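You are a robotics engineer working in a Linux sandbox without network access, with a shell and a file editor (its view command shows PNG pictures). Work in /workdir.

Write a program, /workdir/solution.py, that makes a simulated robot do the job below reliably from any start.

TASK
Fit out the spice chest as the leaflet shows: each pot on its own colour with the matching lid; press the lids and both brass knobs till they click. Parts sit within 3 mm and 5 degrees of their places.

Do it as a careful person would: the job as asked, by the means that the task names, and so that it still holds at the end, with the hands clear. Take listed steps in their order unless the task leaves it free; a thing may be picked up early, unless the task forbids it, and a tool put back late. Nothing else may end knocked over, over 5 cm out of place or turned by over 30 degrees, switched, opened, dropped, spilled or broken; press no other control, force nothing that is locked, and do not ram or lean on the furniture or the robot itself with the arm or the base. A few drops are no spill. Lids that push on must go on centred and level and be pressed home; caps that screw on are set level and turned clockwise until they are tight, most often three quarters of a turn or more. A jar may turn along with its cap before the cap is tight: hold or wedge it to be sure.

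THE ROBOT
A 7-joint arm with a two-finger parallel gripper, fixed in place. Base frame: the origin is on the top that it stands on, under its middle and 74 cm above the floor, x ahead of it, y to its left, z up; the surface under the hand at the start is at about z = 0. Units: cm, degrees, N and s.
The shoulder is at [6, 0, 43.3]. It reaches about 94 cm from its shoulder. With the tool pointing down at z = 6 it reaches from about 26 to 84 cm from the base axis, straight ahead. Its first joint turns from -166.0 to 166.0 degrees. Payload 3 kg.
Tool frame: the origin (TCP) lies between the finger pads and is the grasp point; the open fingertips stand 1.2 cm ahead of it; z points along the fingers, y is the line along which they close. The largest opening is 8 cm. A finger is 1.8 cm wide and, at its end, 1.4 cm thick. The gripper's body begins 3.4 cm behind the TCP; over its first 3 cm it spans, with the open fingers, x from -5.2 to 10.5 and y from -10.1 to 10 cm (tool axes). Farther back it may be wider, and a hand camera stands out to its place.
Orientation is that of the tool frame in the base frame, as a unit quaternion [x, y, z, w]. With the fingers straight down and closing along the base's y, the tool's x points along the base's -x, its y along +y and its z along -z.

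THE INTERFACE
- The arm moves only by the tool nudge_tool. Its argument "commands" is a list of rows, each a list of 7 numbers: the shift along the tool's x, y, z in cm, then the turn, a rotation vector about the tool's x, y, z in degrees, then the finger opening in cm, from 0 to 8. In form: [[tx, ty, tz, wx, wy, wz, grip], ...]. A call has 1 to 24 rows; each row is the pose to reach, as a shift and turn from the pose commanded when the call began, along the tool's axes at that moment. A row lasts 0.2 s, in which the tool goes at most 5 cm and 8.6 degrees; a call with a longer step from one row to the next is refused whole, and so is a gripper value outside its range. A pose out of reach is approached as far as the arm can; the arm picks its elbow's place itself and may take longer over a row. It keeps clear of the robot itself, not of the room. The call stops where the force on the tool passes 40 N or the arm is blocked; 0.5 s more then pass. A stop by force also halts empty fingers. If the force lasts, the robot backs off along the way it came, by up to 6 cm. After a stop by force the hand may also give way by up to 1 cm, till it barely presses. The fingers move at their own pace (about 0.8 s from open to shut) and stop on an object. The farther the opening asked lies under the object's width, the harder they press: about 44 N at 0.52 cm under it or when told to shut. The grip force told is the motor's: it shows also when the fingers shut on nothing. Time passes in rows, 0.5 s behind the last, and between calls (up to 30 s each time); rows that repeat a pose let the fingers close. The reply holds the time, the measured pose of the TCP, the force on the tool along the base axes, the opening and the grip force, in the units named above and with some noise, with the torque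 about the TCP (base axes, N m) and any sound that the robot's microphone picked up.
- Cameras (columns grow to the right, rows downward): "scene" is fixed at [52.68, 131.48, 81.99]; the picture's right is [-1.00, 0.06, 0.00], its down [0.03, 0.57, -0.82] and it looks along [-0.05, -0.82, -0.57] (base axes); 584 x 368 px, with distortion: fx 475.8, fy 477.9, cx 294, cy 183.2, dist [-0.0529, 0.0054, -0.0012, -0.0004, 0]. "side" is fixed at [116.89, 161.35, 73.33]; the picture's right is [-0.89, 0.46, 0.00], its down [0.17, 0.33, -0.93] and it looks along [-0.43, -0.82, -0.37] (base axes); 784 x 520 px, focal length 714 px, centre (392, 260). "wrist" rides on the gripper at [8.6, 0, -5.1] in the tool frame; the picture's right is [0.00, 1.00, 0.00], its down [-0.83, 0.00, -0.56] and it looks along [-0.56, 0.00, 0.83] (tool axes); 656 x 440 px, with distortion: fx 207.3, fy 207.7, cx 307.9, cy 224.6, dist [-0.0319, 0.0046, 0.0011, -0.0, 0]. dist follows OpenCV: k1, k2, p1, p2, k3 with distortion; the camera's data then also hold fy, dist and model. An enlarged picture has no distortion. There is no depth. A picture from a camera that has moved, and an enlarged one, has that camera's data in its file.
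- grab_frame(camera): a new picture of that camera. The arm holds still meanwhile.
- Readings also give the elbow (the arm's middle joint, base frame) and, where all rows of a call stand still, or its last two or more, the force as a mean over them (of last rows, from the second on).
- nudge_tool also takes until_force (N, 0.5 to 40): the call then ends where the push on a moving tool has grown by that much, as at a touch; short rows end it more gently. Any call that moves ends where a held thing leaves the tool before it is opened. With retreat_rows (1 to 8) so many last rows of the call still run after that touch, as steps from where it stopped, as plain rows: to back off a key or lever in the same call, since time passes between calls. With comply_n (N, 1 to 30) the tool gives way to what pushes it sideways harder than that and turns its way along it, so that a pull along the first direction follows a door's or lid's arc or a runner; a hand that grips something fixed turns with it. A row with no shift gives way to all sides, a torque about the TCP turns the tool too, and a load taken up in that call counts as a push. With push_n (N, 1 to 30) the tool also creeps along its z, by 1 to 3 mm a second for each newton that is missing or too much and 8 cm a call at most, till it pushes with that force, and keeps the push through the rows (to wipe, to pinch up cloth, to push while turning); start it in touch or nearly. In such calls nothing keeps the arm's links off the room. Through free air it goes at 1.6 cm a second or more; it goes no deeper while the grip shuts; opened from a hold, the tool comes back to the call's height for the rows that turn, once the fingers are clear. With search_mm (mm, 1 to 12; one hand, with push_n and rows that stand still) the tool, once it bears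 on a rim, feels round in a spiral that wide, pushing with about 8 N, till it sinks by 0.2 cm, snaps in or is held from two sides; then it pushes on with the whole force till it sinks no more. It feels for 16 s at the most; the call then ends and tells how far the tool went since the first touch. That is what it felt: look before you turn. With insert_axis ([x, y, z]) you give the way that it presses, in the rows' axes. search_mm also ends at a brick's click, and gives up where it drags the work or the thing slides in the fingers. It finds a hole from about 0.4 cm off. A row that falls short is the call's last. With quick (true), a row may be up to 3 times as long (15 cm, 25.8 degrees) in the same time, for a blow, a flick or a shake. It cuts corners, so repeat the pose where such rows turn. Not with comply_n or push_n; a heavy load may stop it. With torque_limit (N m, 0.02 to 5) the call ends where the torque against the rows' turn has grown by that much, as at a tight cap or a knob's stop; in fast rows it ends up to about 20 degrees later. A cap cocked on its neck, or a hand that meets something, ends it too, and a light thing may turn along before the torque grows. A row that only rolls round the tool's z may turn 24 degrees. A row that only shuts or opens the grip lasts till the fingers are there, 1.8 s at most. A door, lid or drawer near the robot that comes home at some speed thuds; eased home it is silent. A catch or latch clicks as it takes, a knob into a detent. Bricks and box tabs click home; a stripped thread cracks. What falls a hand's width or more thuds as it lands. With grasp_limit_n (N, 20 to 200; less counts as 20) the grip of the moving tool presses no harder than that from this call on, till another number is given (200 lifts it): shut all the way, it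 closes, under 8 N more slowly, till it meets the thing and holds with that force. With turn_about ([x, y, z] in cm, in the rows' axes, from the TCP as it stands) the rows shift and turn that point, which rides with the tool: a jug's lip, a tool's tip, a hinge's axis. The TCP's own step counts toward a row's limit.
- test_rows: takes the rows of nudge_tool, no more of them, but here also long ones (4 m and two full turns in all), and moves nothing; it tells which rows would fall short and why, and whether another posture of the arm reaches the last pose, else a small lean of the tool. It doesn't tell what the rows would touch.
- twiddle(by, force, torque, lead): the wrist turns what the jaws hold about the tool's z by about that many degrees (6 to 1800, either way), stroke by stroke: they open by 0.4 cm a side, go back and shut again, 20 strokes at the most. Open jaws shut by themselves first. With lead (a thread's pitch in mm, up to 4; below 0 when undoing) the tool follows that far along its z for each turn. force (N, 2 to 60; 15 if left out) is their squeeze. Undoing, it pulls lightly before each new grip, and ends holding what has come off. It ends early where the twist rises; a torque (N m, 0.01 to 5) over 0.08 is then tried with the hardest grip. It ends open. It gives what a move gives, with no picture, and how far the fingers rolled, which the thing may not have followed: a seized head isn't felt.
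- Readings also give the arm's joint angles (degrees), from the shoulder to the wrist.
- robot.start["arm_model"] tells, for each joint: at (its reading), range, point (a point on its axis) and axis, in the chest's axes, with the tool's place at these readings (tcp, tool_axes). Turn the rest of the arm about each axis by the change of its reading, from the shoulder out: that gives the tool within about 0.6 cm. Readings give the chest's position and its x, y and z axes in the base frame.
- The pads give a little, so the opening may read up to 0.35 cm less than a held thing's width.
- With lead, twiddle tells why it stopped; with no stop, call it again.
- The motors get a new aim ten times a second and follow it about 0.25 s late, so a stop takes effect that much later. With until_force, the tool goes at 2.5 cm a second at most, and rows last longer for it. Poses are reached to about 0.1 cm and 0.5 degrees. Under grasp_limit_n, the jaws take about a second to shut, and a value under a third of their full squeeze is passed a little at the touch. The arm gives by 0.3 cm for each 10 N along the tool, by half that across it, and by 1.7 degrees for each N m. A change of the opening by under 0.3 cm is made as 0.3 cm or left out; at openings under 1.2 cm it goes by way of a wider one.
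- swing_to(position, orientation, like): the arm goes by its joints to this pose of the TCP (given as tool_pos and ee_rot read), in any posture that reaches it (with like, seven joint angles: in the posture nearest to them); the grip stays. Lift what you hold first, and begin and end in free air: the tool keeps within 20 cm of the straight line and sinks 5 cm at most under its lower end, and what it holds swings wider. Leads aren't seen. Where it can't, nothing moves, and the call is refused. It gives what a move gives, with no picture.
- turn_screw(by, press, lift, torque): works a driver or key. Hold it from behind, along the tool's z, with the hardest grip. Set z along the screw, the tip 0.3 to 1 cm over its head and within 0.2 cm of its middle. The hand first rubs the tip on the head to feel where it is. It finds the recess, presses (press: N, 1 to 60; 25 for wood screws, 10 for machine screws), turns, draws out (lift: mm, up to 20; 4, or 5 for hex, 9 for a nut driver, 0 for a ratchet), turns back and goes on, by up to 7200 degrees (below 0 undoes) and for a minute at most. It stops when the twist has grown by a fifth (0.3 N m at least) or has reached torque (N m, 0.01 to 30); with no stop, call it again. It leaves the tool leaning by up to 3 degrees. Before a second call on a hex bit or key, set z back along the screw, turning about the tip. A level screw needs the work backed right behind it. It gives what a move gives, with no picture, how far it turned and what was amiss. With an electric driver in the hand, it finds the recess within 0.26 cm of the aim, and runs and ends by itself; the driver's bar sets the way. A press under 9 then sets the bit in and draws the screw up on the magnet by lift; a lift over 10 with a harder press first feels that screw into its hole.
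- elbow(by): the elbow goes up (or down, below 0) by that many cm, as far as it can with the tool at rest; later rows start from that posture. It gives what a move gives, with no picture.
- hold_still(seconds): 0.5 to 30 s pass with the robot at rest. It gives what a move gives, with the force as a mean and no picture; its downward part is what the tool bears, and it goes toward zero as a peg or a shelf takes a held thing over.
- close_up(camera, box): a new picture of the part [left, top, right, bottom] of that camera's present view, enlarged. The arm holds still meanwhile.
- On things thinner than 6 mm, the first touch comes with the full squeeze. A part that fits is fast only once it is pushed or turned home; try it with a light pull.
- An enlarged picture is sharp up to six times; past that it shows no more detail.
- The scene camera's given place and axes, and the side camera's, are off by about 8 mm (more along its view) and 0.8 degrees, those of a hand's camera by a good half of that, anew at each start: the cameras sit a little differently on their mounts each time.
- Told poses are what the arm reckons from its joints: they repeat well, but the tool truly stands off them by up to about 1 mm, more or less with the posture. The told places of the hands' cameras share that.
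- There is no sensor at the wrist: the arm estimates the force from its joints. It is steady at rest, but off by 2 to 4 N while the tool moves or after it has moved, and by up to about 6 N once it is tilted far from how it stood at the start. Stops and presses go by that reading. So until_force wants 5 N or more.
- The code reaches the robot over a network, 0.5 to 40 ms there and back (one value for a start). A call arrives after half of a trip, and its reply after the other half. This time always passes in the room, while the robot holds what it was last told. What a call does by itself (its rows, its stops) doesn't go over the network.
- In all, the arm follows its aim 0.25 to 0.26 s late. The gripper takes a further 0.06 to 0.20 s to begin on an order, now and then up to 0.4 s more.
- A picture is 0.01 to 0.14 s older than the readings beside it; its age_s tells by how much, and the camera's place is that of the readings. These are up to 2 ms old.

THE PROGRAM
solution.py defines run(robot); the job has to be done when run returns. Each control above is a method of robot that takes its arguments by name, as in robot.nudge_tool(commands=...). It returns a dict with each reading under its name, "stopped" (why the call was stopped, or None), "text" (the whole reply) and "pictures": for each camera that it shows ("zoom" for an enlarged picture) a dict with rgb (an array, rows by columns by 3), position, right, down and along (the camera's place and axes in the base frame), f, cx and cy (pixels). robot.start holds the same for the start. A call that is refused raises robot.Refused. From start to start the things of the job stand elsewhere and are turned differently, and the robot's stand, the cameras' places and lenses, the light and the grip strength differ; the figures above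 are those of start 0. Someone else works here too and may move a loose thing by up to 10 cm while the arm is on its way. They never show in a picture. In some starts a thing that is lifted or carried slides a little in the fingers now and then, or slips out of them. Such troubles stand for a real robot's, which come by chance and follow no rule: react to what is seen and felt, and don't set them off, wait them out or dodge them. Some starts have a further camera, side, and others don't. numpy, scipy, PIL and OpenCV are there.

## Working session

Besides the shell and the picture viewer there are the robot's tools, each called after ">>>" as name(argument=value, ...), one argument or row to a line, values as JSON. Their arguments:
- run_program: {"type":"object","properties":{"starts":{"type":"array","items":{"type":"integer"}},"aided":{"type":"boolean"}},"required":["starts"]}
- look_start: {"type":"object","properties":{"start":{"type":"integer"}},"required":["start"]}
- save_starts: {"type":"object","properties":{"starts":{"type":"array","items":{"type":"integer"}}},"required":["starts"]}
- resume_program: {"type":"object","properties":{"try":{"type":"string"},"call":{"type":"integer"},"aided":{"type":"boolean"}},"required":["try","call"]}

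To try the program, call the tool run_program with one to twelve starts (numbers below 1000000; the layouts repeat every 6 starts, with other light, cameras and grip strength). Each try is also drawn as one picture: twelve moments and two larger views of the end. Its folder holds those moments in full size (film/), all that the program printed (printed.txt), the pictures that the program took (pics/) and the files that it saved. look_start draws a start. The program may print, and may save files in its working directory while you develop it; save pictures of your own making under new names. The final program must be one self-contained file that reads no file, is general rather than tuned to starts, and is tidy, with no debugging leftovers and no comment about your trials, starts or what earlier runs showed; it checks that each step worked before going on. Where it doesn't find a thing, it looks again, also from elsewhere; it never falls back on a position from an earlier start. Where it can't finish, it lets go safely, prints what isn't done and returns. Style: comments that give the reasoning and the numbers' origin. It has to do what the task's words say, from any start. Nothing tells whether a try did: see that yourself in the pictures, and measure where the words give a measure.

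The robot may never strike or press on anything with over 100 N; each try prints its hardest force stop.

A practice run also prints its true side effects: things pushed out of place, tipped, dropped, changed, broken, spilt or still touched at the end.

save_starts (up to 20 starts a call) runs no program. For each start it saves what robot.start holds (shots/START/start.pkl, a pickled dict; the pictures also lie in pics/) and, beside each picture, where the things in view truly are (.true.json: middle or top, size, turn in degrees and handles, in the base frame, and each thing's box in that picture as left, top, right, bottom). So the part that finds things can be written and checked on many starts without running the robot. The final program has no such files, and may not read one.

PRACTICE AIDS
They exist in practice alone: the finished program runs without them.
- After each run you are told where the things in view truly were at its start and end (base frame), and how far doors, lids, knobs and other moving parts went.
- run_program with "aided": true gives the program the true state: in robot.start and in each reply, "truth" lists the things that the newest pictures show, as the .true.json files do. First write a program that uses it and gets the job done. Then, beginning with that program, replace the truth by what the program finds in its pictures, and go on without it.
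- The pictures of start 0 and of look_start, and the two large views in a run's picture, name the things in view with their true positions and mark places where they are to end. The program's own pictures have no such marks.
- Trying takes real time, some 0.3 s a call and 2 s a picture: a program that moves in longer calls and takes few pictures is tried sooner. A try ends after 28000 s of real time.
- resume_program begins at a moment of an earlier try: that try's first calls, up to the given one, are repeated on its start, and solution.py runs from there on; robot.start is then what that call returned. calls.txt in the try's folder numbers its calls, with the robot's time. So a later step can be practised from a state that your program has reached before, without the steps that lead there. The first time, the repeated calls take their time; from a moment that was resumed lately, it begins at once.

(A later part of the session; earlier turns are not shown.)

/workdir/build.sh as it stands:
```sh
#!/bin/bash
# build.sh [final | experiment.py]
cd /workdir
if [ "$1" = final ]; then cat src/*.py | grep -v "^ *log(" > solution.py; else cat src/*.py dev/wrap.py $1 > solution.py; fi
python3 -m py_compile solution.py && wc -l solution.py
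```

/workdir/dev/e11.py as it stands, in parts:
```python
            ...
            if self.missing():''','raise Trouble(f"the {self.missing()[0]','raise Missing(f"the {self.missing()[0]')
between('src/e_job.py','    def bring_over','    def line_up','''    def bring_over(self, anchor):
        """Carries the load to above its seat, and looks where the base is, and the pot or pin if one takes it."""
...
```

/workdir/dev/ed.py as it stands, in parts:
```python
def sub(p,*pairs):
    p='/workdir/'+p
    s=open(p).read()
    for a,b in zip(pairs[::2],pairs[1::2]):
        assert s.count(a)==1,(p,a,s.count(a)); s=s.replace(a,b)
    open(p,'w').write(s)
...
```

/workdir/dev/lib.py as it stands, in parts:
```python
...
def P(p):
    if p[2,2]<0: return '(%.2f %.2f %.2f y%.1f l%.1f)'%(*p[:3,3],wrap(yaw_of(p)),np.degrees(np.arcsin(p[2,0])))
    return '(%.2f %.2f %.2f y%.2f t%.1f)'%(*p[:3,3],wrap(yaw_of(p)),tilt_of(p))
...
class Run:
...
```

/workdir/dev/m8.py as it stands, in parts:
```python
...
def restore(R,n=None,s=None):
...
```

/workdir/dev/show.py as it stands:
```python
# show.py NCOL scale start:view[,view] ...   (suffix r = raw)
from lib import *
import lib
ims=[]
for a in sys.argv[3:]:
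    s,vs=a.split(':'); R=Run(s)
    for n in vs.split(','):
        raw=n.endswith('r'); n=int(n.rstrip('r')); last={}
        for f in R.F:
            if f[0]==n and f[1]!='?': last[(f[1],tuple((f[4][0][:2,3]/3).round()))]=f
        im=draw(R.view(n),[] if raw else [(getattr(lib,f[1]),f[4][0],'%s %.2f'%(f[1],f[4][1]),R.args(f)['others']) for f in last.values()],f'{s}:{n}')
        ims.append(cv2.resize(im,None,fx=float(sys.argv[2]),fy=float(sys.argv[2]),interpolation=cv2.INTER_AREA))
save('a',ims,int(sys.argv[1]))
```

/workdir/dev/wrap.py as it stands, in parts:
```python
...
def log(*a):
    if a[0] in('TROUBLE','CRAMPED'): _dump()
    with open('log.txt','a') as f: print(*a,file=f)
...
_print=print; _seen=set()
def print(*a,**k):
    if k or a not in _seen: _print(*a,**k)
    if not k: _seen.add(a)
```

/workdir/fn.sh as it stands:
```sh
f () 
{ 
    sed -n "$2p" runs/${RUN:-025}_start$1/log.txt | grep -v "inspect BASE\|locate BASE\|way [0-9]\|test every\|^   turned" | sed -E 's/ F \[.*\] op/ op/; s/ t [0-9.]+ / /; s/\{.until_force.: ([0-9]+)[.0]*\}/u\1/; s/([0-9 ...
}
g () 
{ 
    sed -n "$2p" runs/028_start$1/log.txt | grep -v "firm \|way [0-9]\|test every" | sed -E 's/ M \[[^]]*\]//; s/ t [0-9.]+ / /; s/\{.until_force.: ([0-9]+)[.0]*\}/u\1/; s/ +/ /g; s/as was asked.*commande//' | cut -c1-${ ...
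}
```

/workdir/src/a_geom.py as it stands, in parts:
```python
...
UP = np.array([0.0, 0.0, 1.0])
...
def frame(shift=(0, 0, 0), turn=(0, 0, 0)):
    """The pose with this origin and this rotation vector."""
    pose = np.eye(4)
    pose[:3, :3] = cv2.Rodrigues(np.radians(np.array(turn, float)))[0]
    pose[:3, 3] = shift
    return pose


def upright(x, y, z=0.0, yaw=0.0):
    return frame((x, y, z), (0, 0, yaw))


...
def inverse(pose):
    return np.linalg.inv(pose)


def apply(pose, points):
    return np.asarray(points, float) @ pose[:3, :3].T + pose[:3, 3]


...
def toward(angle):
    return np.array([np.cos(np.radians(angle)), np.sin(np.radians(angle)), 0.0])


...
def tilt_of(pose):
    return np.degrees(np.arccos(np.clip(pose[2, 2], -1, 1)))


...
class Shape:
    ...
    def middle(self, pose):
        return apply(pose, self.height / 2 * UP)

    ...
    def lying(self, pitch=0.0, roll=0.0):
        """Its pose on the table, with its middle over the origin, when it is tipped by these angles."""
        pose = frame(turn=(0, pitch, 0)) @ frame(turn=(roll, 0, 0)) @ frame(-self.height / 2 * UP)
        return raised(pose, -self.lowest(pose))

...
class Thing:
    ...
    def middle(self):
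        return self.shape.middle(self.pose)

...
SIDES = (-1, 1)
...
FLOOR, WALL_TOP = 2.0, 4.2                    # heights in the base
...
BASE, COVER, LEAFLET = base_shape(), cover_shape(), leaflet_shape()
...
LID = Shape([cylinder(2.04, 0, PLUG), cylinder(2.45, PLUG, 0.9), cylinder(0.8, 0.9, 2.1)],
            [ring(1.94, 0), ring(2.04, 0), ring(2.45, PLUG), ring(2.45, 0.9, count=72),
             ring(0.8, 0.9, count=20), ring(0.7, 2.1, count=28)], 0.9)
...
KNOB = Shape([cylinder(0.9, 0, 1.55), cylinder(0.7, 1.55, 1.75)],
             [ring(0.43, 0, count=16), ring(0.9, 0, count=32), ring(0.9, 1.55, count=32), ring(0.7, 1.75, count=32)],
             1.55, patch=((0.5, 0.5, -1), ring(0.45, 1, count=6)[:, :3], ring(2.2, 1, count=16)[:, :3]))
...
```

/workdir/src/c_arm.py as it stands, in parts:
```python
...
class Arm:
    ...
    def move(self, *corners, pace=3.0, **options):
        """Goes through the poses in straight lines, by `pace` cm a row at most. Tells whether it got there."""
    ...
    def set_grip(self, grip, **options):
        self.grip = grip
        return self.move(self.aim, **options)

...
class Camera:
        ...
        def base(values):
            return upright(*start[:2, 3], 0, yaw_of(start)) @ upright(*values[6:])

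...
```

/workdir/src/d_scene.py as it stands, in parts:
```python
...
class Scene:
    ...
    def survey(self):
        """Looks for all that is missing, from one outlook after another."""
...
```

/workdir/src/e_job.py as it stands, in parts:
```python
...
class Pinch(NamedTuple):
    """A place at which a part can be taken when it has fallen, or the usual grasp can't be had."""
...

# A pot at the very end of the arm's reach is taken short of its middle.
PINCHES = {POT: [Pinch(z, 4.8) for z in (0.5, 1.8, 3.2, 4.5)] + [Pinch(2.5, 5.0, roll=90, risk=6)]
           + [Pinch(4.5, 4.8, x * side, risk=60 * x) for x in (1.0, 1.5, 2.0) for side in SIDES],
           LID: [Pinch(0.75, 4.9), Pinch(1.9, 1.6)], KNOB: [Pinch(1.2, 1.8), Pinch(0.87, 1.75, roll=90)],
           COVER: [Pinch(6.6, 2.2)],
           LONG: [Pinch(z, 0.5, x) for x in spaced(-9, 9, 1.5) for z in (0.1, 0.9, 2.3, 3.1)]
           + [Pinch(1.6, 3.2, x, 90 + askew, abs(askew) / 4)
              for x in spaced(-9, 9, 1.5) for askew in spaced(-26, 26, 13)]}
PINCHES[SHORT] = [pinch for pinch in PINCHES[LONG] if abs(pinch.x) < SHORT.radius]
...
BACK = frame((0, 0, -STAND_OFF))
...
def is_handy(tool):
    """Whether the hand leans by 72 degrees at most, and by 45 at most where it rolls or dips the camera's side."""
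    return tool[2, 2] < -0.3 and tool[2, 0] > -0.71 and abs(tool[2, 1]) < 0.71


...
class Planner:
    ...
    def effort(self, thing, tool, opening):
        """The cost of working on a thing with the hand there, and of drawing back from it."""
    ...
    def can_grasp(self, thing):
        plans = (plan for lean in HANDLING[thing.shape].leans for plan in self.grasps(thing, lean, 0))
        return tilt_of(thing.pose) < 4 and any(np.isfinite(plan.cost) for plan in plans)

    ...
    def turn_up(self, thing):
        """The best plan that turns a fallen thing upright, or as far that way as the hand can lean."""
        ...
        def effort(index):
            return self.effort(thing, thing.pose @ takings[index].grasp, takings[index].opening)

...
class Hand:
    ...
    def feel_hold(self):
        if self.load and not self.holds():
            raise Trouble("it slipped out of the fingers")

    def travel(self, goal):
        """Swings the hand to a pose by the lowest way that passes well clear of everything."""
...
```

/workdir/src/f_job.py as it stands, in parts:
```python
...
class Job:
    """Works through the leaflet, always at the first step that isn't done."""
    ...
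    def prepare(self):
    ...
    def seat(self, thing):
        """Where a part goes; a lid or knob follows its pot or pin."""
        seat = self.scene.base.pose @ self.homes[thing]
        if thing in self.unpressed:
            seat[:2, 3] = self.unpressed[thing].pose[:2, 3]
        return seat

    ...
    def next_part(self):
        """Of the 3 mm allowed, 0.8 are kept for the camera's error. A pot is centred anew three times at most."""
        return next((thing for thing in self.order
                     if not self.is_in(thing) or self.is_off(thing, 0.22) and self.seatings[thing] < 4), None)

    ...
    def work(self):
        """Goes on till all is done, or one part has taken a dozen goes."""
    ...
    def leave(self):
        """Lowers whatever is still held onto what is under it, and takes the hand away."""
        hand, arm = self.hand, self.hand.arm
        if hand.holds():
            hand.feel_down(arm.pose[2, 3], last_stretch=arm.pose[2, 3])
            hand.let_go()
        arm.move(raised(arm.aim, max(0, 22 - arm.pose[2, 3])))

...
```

View /workdir/pics/ends.png

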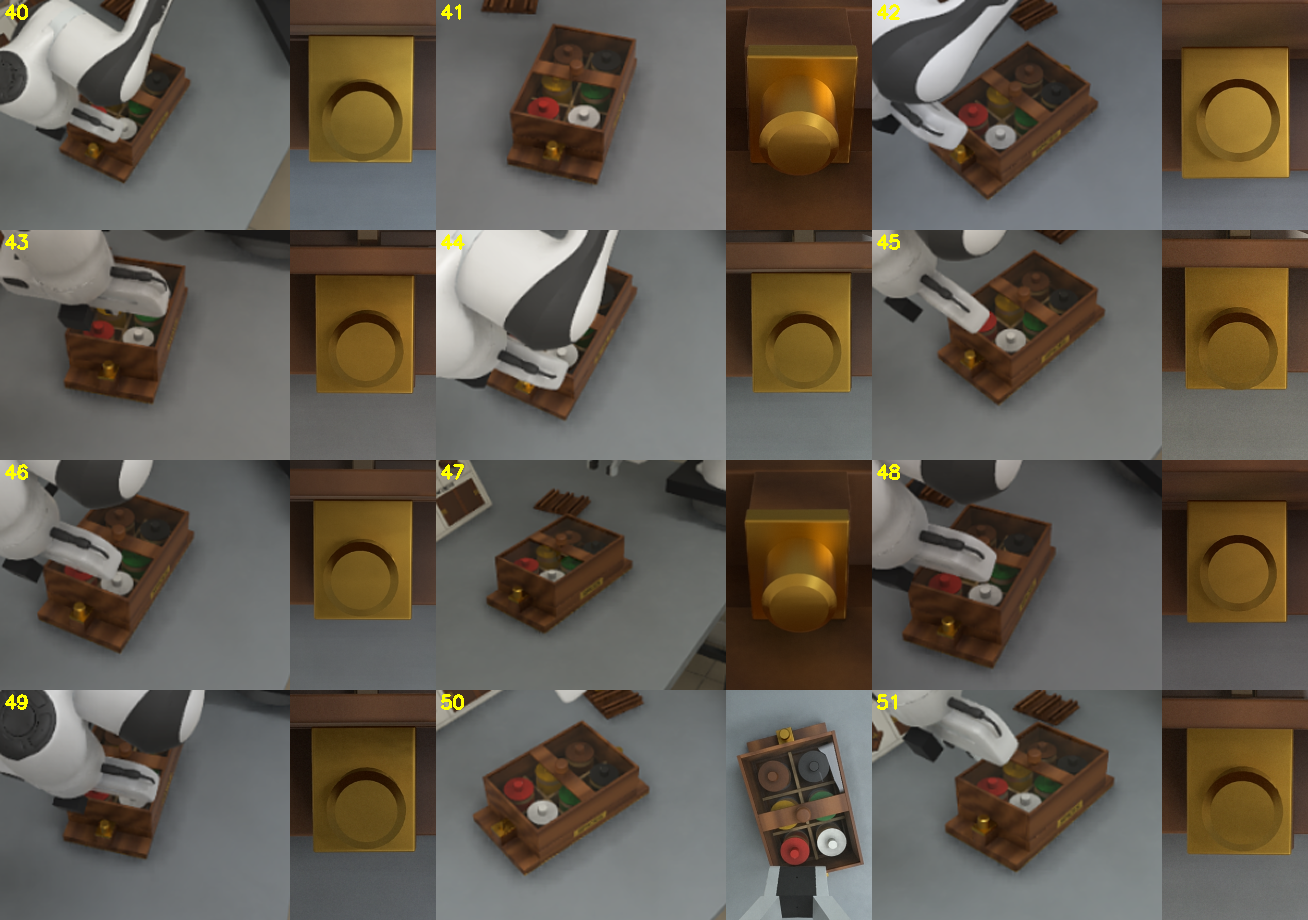

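```bash
cd /workdir && cat dev/p2.py | head -24; head -12 dev/lib.py; cat > /tmp/e.py <<'E'
import sys; sys.path.insert(0,'/workdir/dev')
from ed import *
sub('src/e_job.py',
'''# A pot at the very end of the arm's reach is taken short of its middle.
''','''# A pot at the very end of the arm's reach is taken short of its middle, and a knob in one of the
# rack's grooves by the 8 mm that stand out of it.
''',
'''           LID: [Pinch(0.75, 4.9), Pinch(1.9, 1.6)], KNOB: [Pinch(1.2, 1.8), Pinch(0.87, 1.75, roll=90)],
           COVER: [Pinch(6.6, 2.2)],
''','''           KNOB: [Pinch(1.2, 1.8), Pinch(0.87, 1.75, roll=90)]
           + [Pinch(0.87 + 1.2 * side, 1.8, risk=15) for side in SIDES]
           + [Pinch(0.87, 1.8, 1.2 * side, roll, risk=15) for side in SIDES for roll in (0, 90)],
           LID: [Pinch(0.75, 4.9), Pinch(1.9, 1.6)], COVER: [Pinch(6.6, 2.2)],
''')
E
python3 /tmp/e.py; ./build.sh; cat > dev/p9.py <<'E'
from m8 import *
R=Run('028_start32'); job,S=restore(R,0); A=S.arm; pl=job.planner
for t in S.parts:
    if t not in S.knobs: t.pose=S.base.pose@upright(0,0,WALL_TOP if t is S.cover else 2); S.fitted.append(t)
th=S.knobs[1]; S.knobs[0].pose=S.pins[0].pose
r=S.racks[0].pose; side=np.sign(apply(inverse(r),S.racks[1].pose[:3,3])[1])
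for pitch,yaw in [(90,0),(90,17),(90,197),(90,90),(90,265),(0,0),(180,0)]:
    th.pose=r@upright(2,2*side,.5,yaw)@KNOB.lying(pitch); t=time.time(); c=pl.can_grasp(th)
    p=pl.turn_up(th); print(pitch,yaw,c,'%.0f'%p.cost,p.seat is not None and (p.grasp[:3,3],p.grasp[:3,1],P(th.pose@p.grasp),'tilt %.0f'%tilt_of(p.seat),P(p.seat@p.grasp)),'%.0fs'%(time.time()-t))
E
cd dev; python3 p9.py
```

```text
import lib
from lib import *
def setup(s):
    class Rb: start=pickle.load(open(f'../shots/{s}/start.pkl','rb')); Refused=KeyError
    job=Job(Rb); S=job.scene
    T={(t['name'],str(t['centre'])):t for c in glob.glob(f'../shots/{s}/pics/*.true.json') for t in json.load(open(c))['things']}.values()
    sh=iter(S.dividers[1:])
    for t in T:
        n=t['name']; yaw=[v for k,v in t.items() if 'yaw' in k or 'turn' in k][0]
        th=S.base if 'base' in n else S.cover if 'cover' in n else S.dividers[0] if 'long' in n else next(sh) if 'short' in n else (S.lids if 'lid' in n else S.pots)[n.split()[0]]
        th.pose=upright(*t['centre'][:2],.5*('divider' in n),yaw)
    S.lift(S.dividers[0]); S.woods=[(.72,0)]
    S.table=cv2.convexHull(np.vstack([(0,0,0)]+[t.skin for t in S.known(S.stand)])[:,:2].astype(np.float32))
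    return job,S
if __name__=='__main__':
  job,S=setup(4)
  for th,lies in ((S.dividers[0],[(0,90),(0,60),(0,180)]),(S.dividers[1],[(0,90),(0,-90)]),(S.pots['red'],[(90,0),(180,0)]),(S.lids['red'],[(180,0),(146,0)]),(S.knobs[0],[(90,0),(180,0)])):
    old=th.pose
    for a in lies:
        th.pose=upright(56,-8,0,np.random.uniform(0,360))@th.shape.lying(*a); out=[]
        for k in range(4):
            t=time.time(); p=job.planner.turn_up(th)
            if p.seat is None: out.append('NONE'); break
            out.append('c%.1f l%.0f>l%.0f t%.0f x%.1f %.0fs'%(p.cost,*(np.degrees(np.arcsin(q[2,0])) for q in (th.pose@p.grasp,p.seat@p.grasp)),tilt_of(p.seat),p.seat[2,0],time.time()-t)); th.pose=p.seat
import pickle,time,json,sys,glob
exec(''.join(open(f).read() for f in sorted(glob.glob('/workdir/src/*.py'))))
from mlib import save
np.set_printoptions(precision=2,suppress=True,linewidth=200)
def P(p):
    if p[2,2]<0: return '(%.2f %.2f %.2f y%.1f l%.1f)'%(*p[:3,3],wrap(yaw_of(p)),np.degrees(np.arcsin(p[2,0])))
    return '(%.2f %.2f %.2f y%.2f t%.1f)'%(*p[:3,3],wrap(yaw_of(p)),tilt_of(p))
def Q(s,p):
    if p is None: return 'None'
    a=p[:3,0] if s.period else p[:3,2]
    return '(%.1f %.1f %.1f h%.0f e%.0f t%.0f)'%(*s.middle(p),heading(a),np.degrees(np.arcsin(np.clip(a[2],-1,1))),tilt_of(p))
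def log(*a): print(*a)
2005 solution.py
90 0 False 58 (array([-1.46, -0.15,  0.87]), array([-0.,  0.,  1.]), '(43.17 -9.77 2.82 y-58.4 l30.1)', 'tilt 90', '(43.84 41.50 2.31 y60.0 l30.0)') 8s
90 17 False 61 (array([-1.4 , -0.22,  0.87]), array([0., 0., 1.]), '(43.26 -9.79 2.76 y-41.4 l48.1)', 'tilt 90', '(35.88 34.64 2.25 y60.0 l48.0)') 9s
90 197 False 61 (array([-1.4 ,  0.22,  0.87]), array([-0., -0., -1.]), '(43.27 -9.79 2.76 y-41.4 l48.1)', 'tilt 90', '(60.99 5.01 2.25 y0.0 l48.0)') 9s
90 90 False 39 (array([-1.42,  0.  ,  1.07]), array([-0.,  1.,  0.]), '(43.00 -9.48 2.78 y121.6 l41.9)', 'tilt 15', '(44.43 42.52 1.62 y-120.0 l-33.0)') 9s
90 265 False 22 (array([-1.4 ,  0.  ,  1.09]), array([-0.,  1., -0.]), '(43.20 -9.84 2.76 y-63.4 l48.1)', 'tilt 15', '(42.64 40.73 1.64 y30.0 l-27.0)') 11s
0 0 True 7 (array([-0. ,  0. ,  1.5]), array([-1., -0.,  0.]), '(43.10 -9.64 2.01 y121.6 l-0.1)', 'tilt 0', '(43.76 41.38 1.50 y90.0 l-0.0)') 8s
180 0 False 109 (array([ 0.  , -0.09, -0.62]), array([-1.,  0., -0.]), '(43.15 -9.72 2.87 y-58.4 l18.1)', 'tilt 180', '(43.81 41.46 2.37 y60.0 l18.0)') 26s
```

```bash
cd /workdir && cat > dev/x25.py <<'E'
# experiment: dividers, then each knob is let fall into the rack twice and fetched back
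def _run(robot):
    job=Job(robot); S,H,A=job.scene,job.hand,job.scene.arm
    rng=np.random.default_rng(int(time.time()*1e6)%1000000)
    job.prepare(); S.survey()
    job.order=[*S.dividers,S.cover,*S.knobs]
    todo={k:2 for k in S.knobs}; bring=H.bring_over
    def b(anchor):
        th=H.load
        if todo.get(th):
            todo[th]-=1; r=S.racks[0].pose; side=np.sign(apply(inverse(r),S.racks[1].pose[:3,3])[1])
            for _ in range(3000):
                p=r@frame((rng.uniform(-2,2),side*rng.choice([2,6])+rng.uniform(-.5,.5),2.8))@upright(0,0,0,rng.uniform(0,360))@frame(turn=rng.uniform(20,60)*toward(rng.uniform(0,360)))@frame(-.87*UP)
                g=p@inverse(H.hold)
                if is_handy(g) and job.planner.effort(th,g,3.2)<5: break
            H.travel(g@BACK); A.move(g); A.set_grip(3.2); log('DROP',th.name,P(p),'#%d'%robot.n); A.move(g@BACK); A.set_grip(0); H.feel_hold()
        bring(anchor)
    H.bring_over=b
    for k in S.knobs:
        try: job.work(); res='STUCK'
        except Missing as e: res='MISSING '+str(e)
        th=job.next_part()
        if th is None: break
        log('RESULT',th.name,res,P(th.pose),'#%d'%robot.n)
        job.leave(); H.load=None; job.shaken=False; job.order.remove(th); S.parts.remove(th)
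        if th.pose is None: S.things.remove(th)
    job.leave()
def print(*a,**k):
    if k: _print(*a,**k)
E
./build.sh dev/x25.py
```

```text
2034 solution.py
```

>>> run_program(
  starts=[50,41,48,49],
  aided=true,
)

```text
start 50: the program ran to its end; ended at 643 s after 464 calls; force stops 1, the hardest at 42 N; side effects: none; picture: runs/032_start50/film.png
truly, at the start (base frame, cm): teak chest base middle [49.7, 20.6, 3.0], turned -141.0 degrees; long divider middle [42.4, -12.4, 2.1], turned -148.0 degrees; short divider middle [38.2, -5.6, 2.1], turned -148.0 degrees; short divider middle [40.3, -9.0, 2.1], turned -148.0 degrees; brown spice pot middle [79.6, 41.7, 2.5], turned -165.0 degrees; red spice pot middle [76.7, 25.5, 2.5], turned -120.0 degrees; yellow spice pot middle [60.1, 39.8, 2.5], turned -133.0 degrees; green spice pot middle [64.1, 33.2, 2.5], turned -148.0 degrees; black spice pot middle [53.0, 47.9, 2.5], turned -105.0 degrees; chest cover middle [64.9, 7.9, 3.9], turned -137.0 degrees; white spice pot middle [61.2, 54.8, 2.5], turned -130.0 degrees; red pot lid middle [19.4, 0.3, 1.1], turned -148.0 degrees; brown pot lid middle [31.9, 26.0, 1.1], turned -164.0 degrees; white pot lid middle [33.4, -0.2, 1.1], turned -124.0 degrees; green pot lid middle [20.1, 11.2, 1.1], turned -170.0 degrees; black pot lid middle [36.9, 6.3, 1.1], turned -131.0 degrees
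truly, at the end (base frame, cm): teak chest base middle [49.7, 20.6, 3.0], turned -141.0 degrees; long divider middle [49.8, 20.6, 3.6], turned -141.0 degrees; short divider middle [38.3, -4.7, 2.1], turned -142.0 degrees; short divider middle [47.2, 18.6, 3.6], turned -51.0 degrees; brown spice pot middle [79.6, 41.7, 2.5], turned -165.0 degrees; red spice pot middle [76.7, 25.5, 2.5], turned -120.0 degrees; yellow spice pot middle [60.1, 39.8, 2.5], turned -133.0 degrees; green spice pot middle [64.1, 33.2, 2.5], turned -148.0 degrees; black spice pot middle [53.0, 47.9, 2.5], turned -105.0 degrees; chest cover middle [49.7, 20.6, 8.1], turned -141.0 degrees; white spice pot middle [61.2, 54.8, 2.5], turned -130.0 degrees; red pot lid middle [19.4, 0.3, 1.1], turned -148.0 degrees; brown pot lid middle [31.9, 26.0, 1.1], turned -164.0 degrees; white pot lid middle [33.4, -0.2, 1.1], turned -124.0 degrees; green pot lid middle [20.1, 11.2, 1.1], turned -170.0 degrees; black pot lid middle [36.9, 6.3, 1.1], turned -131.0 degrees

start 41: the program ran to its end; ended at 757 s after 525 calls; force stops 0; side effects: none; picture: runs/032_start41/film.png
truly, at the start (base frame, cm): teak chest base middle [50.2, -18.6, 3.0], turned 172.0 degrees; long divider middle [21.8, -40.3, 2.1], turned -176.0 degrees; short divider middle [21.2, -32.4, 2.1], turned -176.0 degrees; short divider middle [21.5, -36.3, 2.1], turned -176.0 degrees; brown spice pot middle [82.3, -26.1, 2.5], turned 176.0 degrees; red spice pot middle [76.1, -35.4, 2.5], turned -160.0 degrees; yellow spice pot middle [69.5, -8.9, 2.5], turned -171.0 degrees; green spice pot middle [72.5, -24.1, 2.5], turned 179.0 degrees; black spice pot middle [78.5, -11.7, 2.5], turned -160.0 degrees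; chest cover middle [54.4, -38.8, 3.9], turned 171.0 degrees; white spice pot middle [86.9, -5.5, 2.5], turned -176.0 degrees; red pot lid middle [23.1, -7.7, 1.1], turned -169.0 degrees; brown pot lid middle [38.4, -3.2, 1.1], turned -143.0 degrees; white pot lid middle [22.6, -25.3, 1.1], turned -164.0 degrees; green pot lid middle [22.9, -15.9, 1.1], turned 164.0 degrees; black pot lid middle [29.8, -22.9, 1.1], turned 180.0 degrees
truly, at the end (base frame, cm): teak chest base middle [50.2, -18.6, 3.0], turned 172.0 degrees; long divider middle [50.2, -18.6, 3.6], turned 172.0 degrees; short divider middle [47.0, -18.2, 3.6], turned -98.0 degrees; short divider middle [53.4, -19.0, 3.6], turned -98.0 degrees; brown spice pot middle [82.3, -26.1, 2.5], turned 176.0 degrees; red spice pot middle [76.1, -35.4, 2.5], turned -160.0 degrees; yellow spice pot middle [69.5, -8.9, 2.5], turned -171.0 degrees; green spice pot middle [72.5, -24.1, 2.5], turned 179.0 degrees; black spice pot middle [78.5, -11.7, 2.5], turned -160.0 degrees; chest cover middle [50.2, -18.5, 8.1], turned 172.0 degrees; white spice pot middle [86.9, -5.5, 2.5], turned -176.0 degrees; red pot lid middle [23.1, -7.7, 1.1], turned -169.0 degrees; brown pot lid middle [38.4, -3.2, 1.1], turned -143.0 degrees; white pot lid middle [22.6, -25.3, 1.1], turned -164.0 degrees; green pot lid middle [22.9, -15.9, 1.1], turned 164.0 degrees; black pot lid middle [29.8, -22.9, 1.1], turned 180.0 degrees

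start 48: the program ran to its end; ended at 1303 s after 1293 calls; force stops 0; side effects: none; picture: runs/032_start48/film.png
truly, at the start (base frame, cm): teak chest base middle [50.6, 21.3, 3.0], turned -138.0 degrees; long divider middle [49.4, -14.1, 2.1], turned -144.0 degrees; short divider middle [44.7, -7.6, 2.1], turned -144.0 degrees; short divider middle [47.0, -10.8, 2.1], turned -144.0 degrees; brown spice pot middle [83.3, 31.0, 2.5], turned -164.0 degrees; red spice pot middle [76.9, 23.7, 2.5], turned -171.0 degrees; yellow spice pot middle [59.3, 40.9, 2.5], turned -132.0 degrees; green spice pot middle [68.7, 30.7, 2.5], turned -132.0 degrees; black spice pot middle [67.2, 43.1, 2.5], turned -133.0 degrees; chest cover middle [63.6, 7.5, 3.9], turned -134.0 degrees; white spice pot middle [57.6, 54.1, 2.5], turned -165.0 degrees; red pot lid middle [21.1, 0.2, 1.1], turned -111.0 degrees; brown pot lid middle [29.5, 23.9, 1.1], turned -163.0 degrees; white pot lid middle [30.0, -2.4, 1.1], turned -136.0 degrees; green pot lid middle [26.7, 6.8, 1.1], turned -140.0 degrees; black pot lid middle [37.3, 5.7, 1.1], turned -169.0 degrees
truly, at the end (base frame, cm): teak chest base middle [50.6, 21.3, 3.0], turned -138.0 degrees; long divider middle [50.6, 21.3, 3.6], turned -138.0 degrees; short divider middle [53.0, 23.4, 3.6], turned -48.0 degrees; short divider middle [48.2, 19.1, 3.6], turned -48.0 degrees; brown spice pot middle [83.3, 31.0, 2.5], turned -164.0 degrees; red spice pot middle [76.9, 23.7, 2.5], turned -171.0 degrees; yellow spice pot middle [59.3, 40.9, 2.5], turned -132.0 degrees; green spice pot middle [68.7, 30.7, 2.5], turned -132.0 degrees; black spice pot middle [67.2, 43.1, 2.5], turned -133.0 degrees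; chest cover middle [50.6, 21.2, 8.1], turned -138.0 degrees; white spice pot middle [57.6, 54.1, 2.5], turned -165.0 degrees; red pot lid middle [21.1, 0.2, 1.1], turned -111.0 degrees; brown pot lid middle [29.5, 23.9, 1.1], turned -163.0 degrees; white pot lid middle [30.0, -2.4, 1.1], turned -136.0 degrees; green pot lid middle [26.7, 6.8, 1.1], turned -140.0 degrees; black pot lid middle [37.3, 5.7, 1.1], turned -169.0 degrees

start 49: the program ran to its end; ended at 1212 s after 774 calls; force stops 0; side effects: none; picture: runs/032_start49/film.png
truly, at the start (base frame, cm): teak chest base middle [40.4, -20.5, 3.0], turned -179.0 degrees; long divider middle [21.1, -41.3, 2.1], turned -178.0 degrees; short divider middle [20.7, -33.3, 2.1], turned -178.0 degrees; short divider middle [20.9, -37.3, 2.1], turned -178.0 degrees; brown spice pot middle [78.9, -31.6, 2.5], turned -164.0 degrees; red spice pot middle [69.9, -31.3, 2.5], turned -166.0 degrees; yellow spice pot middle [56.0, -3.0, 2.5], turned -161.0 degrees; green spice pot middle [60.8, -16.1, 2.5], turned 178.0 degrees; black spice pot middle [68.7, -9.9, 2.5], turned -179.0 degrees; chest cover middle [50.7, -38.2, 3.9], turned 180.0 degrees; white spice pot middle [79.6, -15.2, 2.5], turned 153.0 degrees; red pot lid middle [17.1, -6.3, 1.1], turned -171.0 degrees; brown pot lid middle [28.5, -5.9, 1.1], turned 174.0 degrees; white pot lid middle [10.6, -27.4, 1.1], turned -167.0 degrees; green pot lid middle [17.7, -14.6, 1.1], turned -143.0 degrees; black pot lid middle [20.8, -23.9, 1.1], turned -174.0 degrees
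truly, at the end (base frame, cm): teak chest base middle [40.5, -20.5, 3.0], turned -179.0 degrees; long divider middle [40.5, -20.5, 3.6], turned 1.0 degrees; short divider middle [37.2, -20.5, 3.6], turned 91.0 degrees; short divider middle [43.7, -20.3, 3.6], turned -89.0 degrees; brown spice pot middle [78.9, -31.6, 2.5], turned -164.0 degrees; red spice pot middle [69.9, -31.3, 2.5], turned -166.0 degrees; yellow spice pot middle [56.0, -3.0, 2.5], turned -161.0 degrees; green spice pot middle [60.8, -16.1, 2.5], turned 178.0 degrees; black spice pot middle [68.7, -9.9, 2.5], turned -179.0 degrees; chest cover middle [40.4, -20.5, 8.1], turned -179.0 degrees; white spice pot middle [79.6, -15.2, 2.5], turned 153.0 degrees; red pot lid middle [17.1, -6.3, 1.1], turned -171.0 degrees; brown pot lid middle [28.5, -5.9, 1.1], turned 174.0 degrees; white pot lid middle [10.6, -27.4, 1.1], turned -167.0 degrees; green pot lid middle [17.7, -14.6, 1.1], turned -143.0 degrees; black pot lid middle [20.8, -23.9, 1.1], turned -174.0 degrees
```

```bash
cd /workdir; for s in 50 41 48 49; do echo "== $s"; ./ev 032_start$s . | cut -c1-70 | tr '\n' ';'; echo; done
```

```text
== 50
89 OK long ;119 T first short it has slid in the fingers;197 OK first short ;x2 204 T second short changed;x10 266 T second short no room for the hand;339 RESULT second short STUCK (3.6 22.9 0.5 y-0.0 t0.0) #273;383 OK cover ;425 DROP first knob (40.3 -6.9 1.9 y152.6 t21.0) #336;428 T first knob slipped;x10 502 T first knob no room for the hand;575 RESULT first knob STUCK (40.6 -6.7 0.6 y127.2 t88.6) #462;
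== 41
78 OK long ;130 OK first short ;177 OK second short ;191 T cover changed;243 OK cover ;262 DROP first knob (20.0 -38.5 2.0 y-82.2 t28.8) #223;265 T first knob slipped;298 DROP first knob (21.7 -34.4 2.0 y131.1 t27.4) #252;301 T first knob slipped;369 OK first knob ;414 DROP second knob (20.1 -38.6 2.1 y-128.3 t42.0) #343;417 T second knob slipped;473 DROP second knob (21.4 -33.9 2.3 y3.9 t54.0) #391;476 T second knob slipped;601 OK second knob ;
== 48
84 OK long ;146 OK first short ;203 OK second short ;253 OK cover ;300 DROP first knob (44.1 -9.9 2.0 y67.7 t28.7) #257;303 T first knob slipped;363 DROP first knob (48.2 -11.4 2.0 y139.8 t23.2) #309;366 T first knob slipped;587 RESULT first knob MISSING the first knob isn't to be seen None #63;610 DROP second knob (49.3 -10.4 2.2 y122.0 t50.9) #651;613 T second knob slipped;x2 704 T second knob changed;1043 RESULT second knob MISSING the second knob isn't to be seen None ;
== 49
93 OK long ;140 OK first short ;202 OK second short ;267 OK cover ;286 DROP first knob (22.2 -35.6 2.0 y-35.4 t34.9) #241;289 T first knob slipped;381 DROP first knob (20.7 -34.7 1.9 y-32.2 t24.8) #330;384 T first knob slipped;x8 465 T first knob no room for the hand;524 RESULT first knob STUCK (17.9 -33.0 0.6 y-89.3 t83.5) #472;545 DROP second knob (20.2 -35.5 2.0 y157.2 t37.9) #488;548 T second knob slipped;x2 597 T second knob the fingers can't get round it;662 T second knob no room for the hand;709 DROP second knob (22.4 -35.0 1.9 y-0.2 t21.3) #620;712 T second knob slipped;760 T second knob changed;867 OK second knob ;
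```

```bash
cd /workdir && sed -i 's#runs/028_start#runs/${RUN}_start#' fn.sh; export RUN=032; . ./fn.sh; g 50 90,108 140; echo ...; f 50 198,266 | grep -v "^ #\|review" | cut -c1-110
```

```text
PLAN first short divider (40.34 -8.98 0.50 y31.77 t0.0) 1.4 (47.19 18.51 1.95 y129.01 t0.0) (45.80 20.22 4.95 y129.0 l0.0) (42.22 -7.82 3.50
 #93 nudge 1 (48.95 19.84 11.98 y39.0 l-0.2) F [-0.8, -0.4, -1.5] op 2.05 0.0 
 #94 swing 0 (42.18 -7.80 10.52 y31.8 l-0.2) F [0.5, -0.1, 0.4] op 2.05 0.0 [-13 22 0 157 -6 0 -40] 
 fit v62 locate SHORT (40.22 -8.92 0.50 y31.93 t0.0) s0.86 v0.89 d [-0.07 0.12 -0. -0. 0. 0.16]
 #98 nudge 16 u12 (42.11 -7.74 3.51 y31.9 l-0.2) F [-0.1, -0.9, 0.8] op 2.05 0.0 
 fit v63 locate SHORT (40.16 -8.93 0.53 y31.95 t0.1) s0.88 v0.84 d [-0.05 0.02 0.03 -0.1 -0.08 0.02]
 #100 nudge 1 (42.11 -7.75 3.52 y31.9 l-0.2) F [0.0, -1.0, 0.9] op 0.46 24.0 
 near -0.10 far -0.08 score 0.81 v64
HOLD [0.08 0.07 0.08 0. 0. 0.16] (40.14 -8.90 0.44 y31.77 t0.3)
 #103 nudge 5 (42.02 -7.71 10.50 y31.9 l0.3) F [0.0, -0.8, 0.1] op 0.42 23.2 
 near -0.82 far 0.11 score 0.76 v66
HOLD [-1.17 0.13 -0.03 0. -0. 1.96] (41.02 -8.09 7.54 y29.94 t0.3)
 #106 swing 0 (46.69 19.50 15.14 y130.7 l-0.0) F [-0.4, -1.8, 0.1] op 0.4 23.5 [ 26 19 0 146 0 16 -105] 
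 near -0.34 far 0.03 score 0.65 v68
HOLD [-1.02 0.06 0.05 0. -0. 1.49] (47.37 18.53 12.09 y129.22 t0.1)
 fit v70 locate BASE (49.74 20.54 -0.04 y39.01 t0.0) s0.88 v0.89 d [ 0.01 -0.03 0.01 0. -0. -0.01]
...
PLAN second short divider (38.2 -5.5 0.5 y31.8 t0.0) 3.2 (52.2 22.5 1.9 y129.0 t0.0) (50.8 24.2 4.9 y129.0 l-0
 fit v106 locate SHORT (38.6 -5.1 0.5 y32.4 t0.0) s0.3 v0.8 d [ 0.5 0.1 -0. -0. 0. 0.69]
TROUBLE second short divider things aren't as they were last seen (40.0 -4.4 10.5 y31.8 l-0.1) 2.05
 fit v110 search SHORT (65.1 -5.9 0.5 y42.3 t0.0) s0.4 v0.7 d [ 0.0 0.1 -0. 0. -0. 1.89]
 fit v112 search SHORT (83.3 13.8 0.5 y44.7 t0.0) s0.3 v1.0 d [-0.0 -0.0 -0. -0. -0. -0.06]
 fit v113 search SHORT (60.5 29.9 0.5 y129.0 t0.0) s0.5 v1.0 d [ 0.3 -0.0 -0. 0. -0. -0.73]
PLAN second short divider (60.5 29.9 0.5 y129.0 t0.0) 3.9 (39.7 37.9 0.0 y60.0 t0.0) (41.3 40.5 3.4 y60.0 l6.0
 fit v115 locate SHORT (60.8 29.1 0.5 y128.9 t0.0) s0.4 v0.6 d [-0.8 0.2 0. -0. -0. -0.14]
TROUBLE second short divider things aren't as they were last seen (58.2 32.9 10.8 y129.0 l6.1) 1.75
 fit v119 search SHORT (65.1 -5.8 0.5 y42.4 t0.0) s0.4 v0.7 d [ 0.0 0.1 -0. 0. -0. 1.87]
 fit v121 search SHORT (93.4 14.6 0.5 y142.1 t0.0) s0.2 v1.0 d [ 0.1 0.0 0. -0. 0. -0.11]
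 fit v122 search SHORT (92.9 15.1 0.5 y137.5 t0.0) s0.2 v0.8 d [ 0.2 -0.0 -0. -0. -0. 1.05]
 fit v123 search SHORT (60.5 29.9 0.5 y129.1 t0.0) s0.5 v1.0 d [-0.0 0.0 -0. 0. -0. -1.86]
 fit v124 search SHORT (83.1 14.0 0.5 y43.0 t0.0) s0.3 v1.0 d [ 0.0 0.0 -0. -0. -0. 2.66]
 fit v126 search SHORT (38.4 11.0 0.5 y125.8 t0.0) s0.3 v1.0 d [ 0.0 -0.0 -0. -0. 0. 0.74]
 fit v128 search SHORT (63.8 -19.9 0.5 y135.5 t0.0) s0.3 v1.0 d [-0.0 0.0 -0. 0. 0. 1.34]
 fit v129 search SHORT (64.0 -7.6 0.5 y50.7 t0.0) s0.3 v1.0 d [ 0.0 -0.0 -0. 0. 0. -0.06]
 fit v130 search SHORT (63.9 -8.0 0.5 y43.8 t0.0) s0.4 v1.0 d [-0.1 0.1 0. 0. 0. -0.29]
 fit v131 search SHORT (37.8 10.0 0.5 y120.2 t0.0) s0.2 v0.9 d [-0.0 -0.0 -0. -0. 0. 1.42]
 fit v133 search SHORT (59.5 16.4 0.5 y42.9 t0.0) s0.5 v0.7 d [ 0.0 0.0 -0. -0. 0. 0.08]
 fit v134 search SHORT (54.9 12.2 0.5 y42.9 t0.0) s0.5 v0.8 d [ 0.0 0.0 0. -0. -0. 0.22]
 fit v135 search SHORT (57.2 14.3 0.5 y42.8 t0.0) s0.4 v0.7 d [ 0.1 0.0 0. -0. -0. 0.07]
 fit v136 search SHORT (-1.7 21.5 0.5 y-0.0 t0.0) s0.3 v1.0 d [ 0.0 -0.0 0. -0. 0. 0.1 ]
 fit v137 search SHORT (2.9 21.5 0.5 y-0.0 t0.0) s0.4 v1.0 d [ 0.0 -0.0 0. -0. 0. 0.19]
 fit v138 search SHORT (-1.3 21.5 0.5 y-0.0 t0.0) s0.3 v1.0 d [ 0.0 -0.0 0. 0. 0. 0.32]
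 fit v139 search SHORT (-5.7 21.5 0.5 y-0.0 t0.0) s0.3 v1.0 d [ 0.0 -0.0 -0. -0. -0. 0.2 ]
 fit v141 search SHORT (79.1 8.2 0.5 y41.6 t0.0) s0.3 v0.8 d [-0.1 -0.1 -0. -0. -0. 0.2 ]
 fit v142 search SHORT (60.8 19.0 0.5 y44.5 t0.0) s0.3 v0.9 d [ 0.2 0.0 -0. 0. -0. 1.16]
 fit v143 search SHORT (97.6 12.3 0.5 y149.4 t0.0) s0.3 v0.9 d [ 0.3 0.0 0. -0. 0. -0.22]
 fit v144 search SHORT (78.7 7.9 0.5 y48.4 t0.0) s0.3 v0.8 d [-0.1 -0.1 0. 0. -0. -0.1 ]
 fit v145 search SHORT (98.5 11.8 0.5 y149.4 t0.0) s0.3 v1.0 d [ 0.1 0.0 -0. 0. -0. -0.07]
 fit v146 search SHORT (96.3 13.1 0.5 y149.4 t0.0) s0.3 v0.9 d [ 0.3 0.0 0. -0. 0. -0.27]
 fit v147 search SHORT (83.8 13.0 0.5 y41.4 t0.0) s0.2 v1.0 d [ 0.0 -0.0 -0. -0. 0. 0.22]
 fit v148 search SHORT (93.8 14.3 0.5 y154.1 t0.0) s0.1 v0.8 d [-0.0 0. -0. -0. -0. 0.42]
 fit v149 search SHORT (96.9 12.4 0.5 y146.0 t0.0) s0.1 v0.8 d [ 0.1 -0.0 0. -0. 0. 1.46]
 fit v151 search SHORT (3.6 22.9 0.5 y-0.0 t0.0) s0.5 v0.7 d [-0.4 0.0 -0. 0. -0. 0.02]
CRAMPED second short divider
TROUBLE second short divider there is no room for the hand (38.6 14.9 31.0 y24.7 l39.7) 1.75
```

```bash
cd /workdir && export RUN=032; . ./fn.sh; g 50 109,119 120; grep -n "passed its" runs/032_start50/log.txt | cut -c1-150; grep "search SHORT\|search LONG\|locate LONG" runs/032_start50/log.txt | head -6 | cut -c1-75; cd dev; python3 show.py 3 0.6 032_start50:62r,63r,105r,106,109r,113
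```

```text
 #110 nudge 1 (46.70 19.47 15.12 y131.1 l-0.0) F [-0.3, -2.0, 0.1] op 0.4 23.4 
 #111 nudge 5 (46.61 19.82 9.95 y130.8 l-0.1) F [-6.8, 5.3, 23.9] op 0.42 23.7 
 #112 nudge 7 (46.64 19.96 9.77 y130.7 l-0.3) F [-8.9, 8.6, 31.7] op 0.42 23.9 
 near -0.70 far -0.01 score 0.91 v71
HOLD [-0.38 -0.04 0.09 -0. 0. 2.05] (47.81 18.59 6.67 y128.66 t0.6)
MISS 0.632 [ 0.26 0.56 -4.7 0.46 0.36 0.34]
 #115 nudge 1 (46.37 19.98 9.39 y130.6 l0.0) F [-1.9, -3.0, 0.2] op 0.42 24.4 row 1: the force on the tool passed its li
 #116 nudge 11 (46.09 19.94 8.66 y131.2 l0.1) F [0.5, -0.6, 1.6] op 0.4 23.7 
 near -0.04 far -0.78 score 0.17 v73
HOLD [-0.19 -0.04 0.23 0. 0. 0.62] (47.45 18.45 5.43 y130.60 t0.4)
TROUBLE first short divider it has slid in the fingers (46.09 19.94 8.66 y131.2 l0.1) 0.4
115:  #115 nudge 1  (46.37 19.98 9.39 y130.6 l0.0) F [-1.9, -3.0, 0.2] M [0.04, 0.12, 0.02] op 0.42 24.4 t 101.1  row 1: the force on the tool passed 
   fit v11 search LONG (42.45 -12.36 0.50 y31.72 t0.0) s0.88 v1.00 d [-0.05
   fit v12 search SHORT (40.34 -8.98 0.50 y31.77 t0.0) s0.88 v1.00 d [-0.07
   fit v13 search SHORT (38.23 -5.57 0.50 y31.80 t0.0) s0.81 v1.00 d [-0.06
   fit v41 locate LONG (42.31 -12.39 0.50 y31.81 t0.0) s0.84 v1.00 d [-0.13
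   fit v42 locate LONG (42.29 -12.41 0.46 y31.92 t0.2) s0.79 v0.91 d [-0.03
   fit v60 locate LONG (49.75 20.57 1.95 y38.97 t0.0) s0.86 v0.95 d [ 0.03 
```

View /workdir/pics/a.png

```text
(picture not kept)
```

```bash
cd /workdir
export RUN=032; . ./fn.sh; f 48 366,587 | grep "FALLEN\|same" | cut -c1-135 | head -8; echo; f 48 704,1043 | grep "FALLEN" | awk '{print $2,$3,$4,$7,$8}' | head -12 | tr '\n' ';'; echo; f 49 384,465 | grep "FALLEN\|same" | cut -c1-135 | tail -6; grep -n "inspect COVER" runs/032_start48/log.txt | awk '{print $1,$3}' | uniq -f1 | tr '\n' ' '
```

```text
 same v159 0.4 turned 0.4 lead 0.0 free (45.2 -14.6 4.4 h-142 e-3 t93) rest (45.4 -14.9 1.4 h-143 e-0 t90) 0.54
FALLEN (45.4 -14.9 1.4 h-143 e-0 t90) s0.5 v0.66
 same v162 0.7 turned 0.8 lead -0.1 free (57.6 -19.3 1.0 h47 e7 t83) rest (57.4 -19.1 0.9 h48 e0 t90) 0.53
FALLEN (57.6 -19.3 1.0 h47 e7 t83) s0.6 v0.47
 same v166 0.4 turned 0.3 lead 0.0 free (52.6 -9.1 -0.9 h-143 e-13 t103) rest (52.0 -9.0 0.9 h-143 e0 t90) 0.28
FALLEN (52.0 -9.0 0.9 h-143 e0 t90) s0.2 v0.65
 same v168 0.5 turned 0.7 lead -0.1 free (49.6 11.1 3.7 h132 e18 t72) rest (50.2 12.9 0.9 h132 e-0 t90) 0.00
FALLEN (49.6 11.1 3.7 h132 e18 t72) s0.5 v0.50

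(50.9 -10.1 1.4 t90) s0.5;(41.9 13.1 5.9 t110) s0.4;(49.1 -12.0 1.4 t180) s0.3;(27.1 -11.6 0.2 t100) s0.3;(55.3 16.8 1.2 t82) s0.3;(38.9 18.4 6.9 t89) s0.6;(27.8 -11.3 0.1 t94) s0.4;(38.9 18.4 9.0 t90) s0.7;(21.0 -1.7 0.9 t90) s0.4;(38.6 19.1 11.1 t103) s0.3;(49.3 -11.8 0.3 t17) s0.3;(48.3 13.4 0.9 t90) s0.0;
 same v265 0.9 turned 0.9 lead 0.0 free (13.0 -8.0 0.8 h-0 e-9 t99) rest (12.9 -7.7 0.9 h1 e-0 t90) 0.39
FALLEN (13.0 -8.0 0.8 h-0 e-9 t99) s0.5 v0.31
 same v269 0.9 turned 0.9 lead 0.0 free (18.4 -32.9 2.6 h-89 e-0 t90) rest (18.6 -32.9 1.4 h-89 e-0 t90) 0.97
FALLEN (18.6 -32.9 1.4 h-89 e-0 t90) s0.6 v0.43
 same v272 0.6 turned 0.5 lead 0.0 free (18.1 -34.1 0.9 h-90 e1 t89) rest (18.6 -34.1 1.4 h-89 e0 t90) 0.53
 same v273 0.5 turned 0.4 lead 0.1 free (18.0 -33.9 0.7 h-89 e6 t84) rest (18.6 -34.1 1.4 h-89 e0 t90) 0.51
307: v136 370: v155 617: v423 707: v537 839: v702 
```

```bash
cd /workdir/dev && grep "same" ../runs/032_start48/log.txt | awk '{print $2}' | awk -Fv '$2>537' | head -1; python3 show.py 3 0.6 032_start48:158r,159,540r,541 032_start49:269,273
```

```text
v541
```

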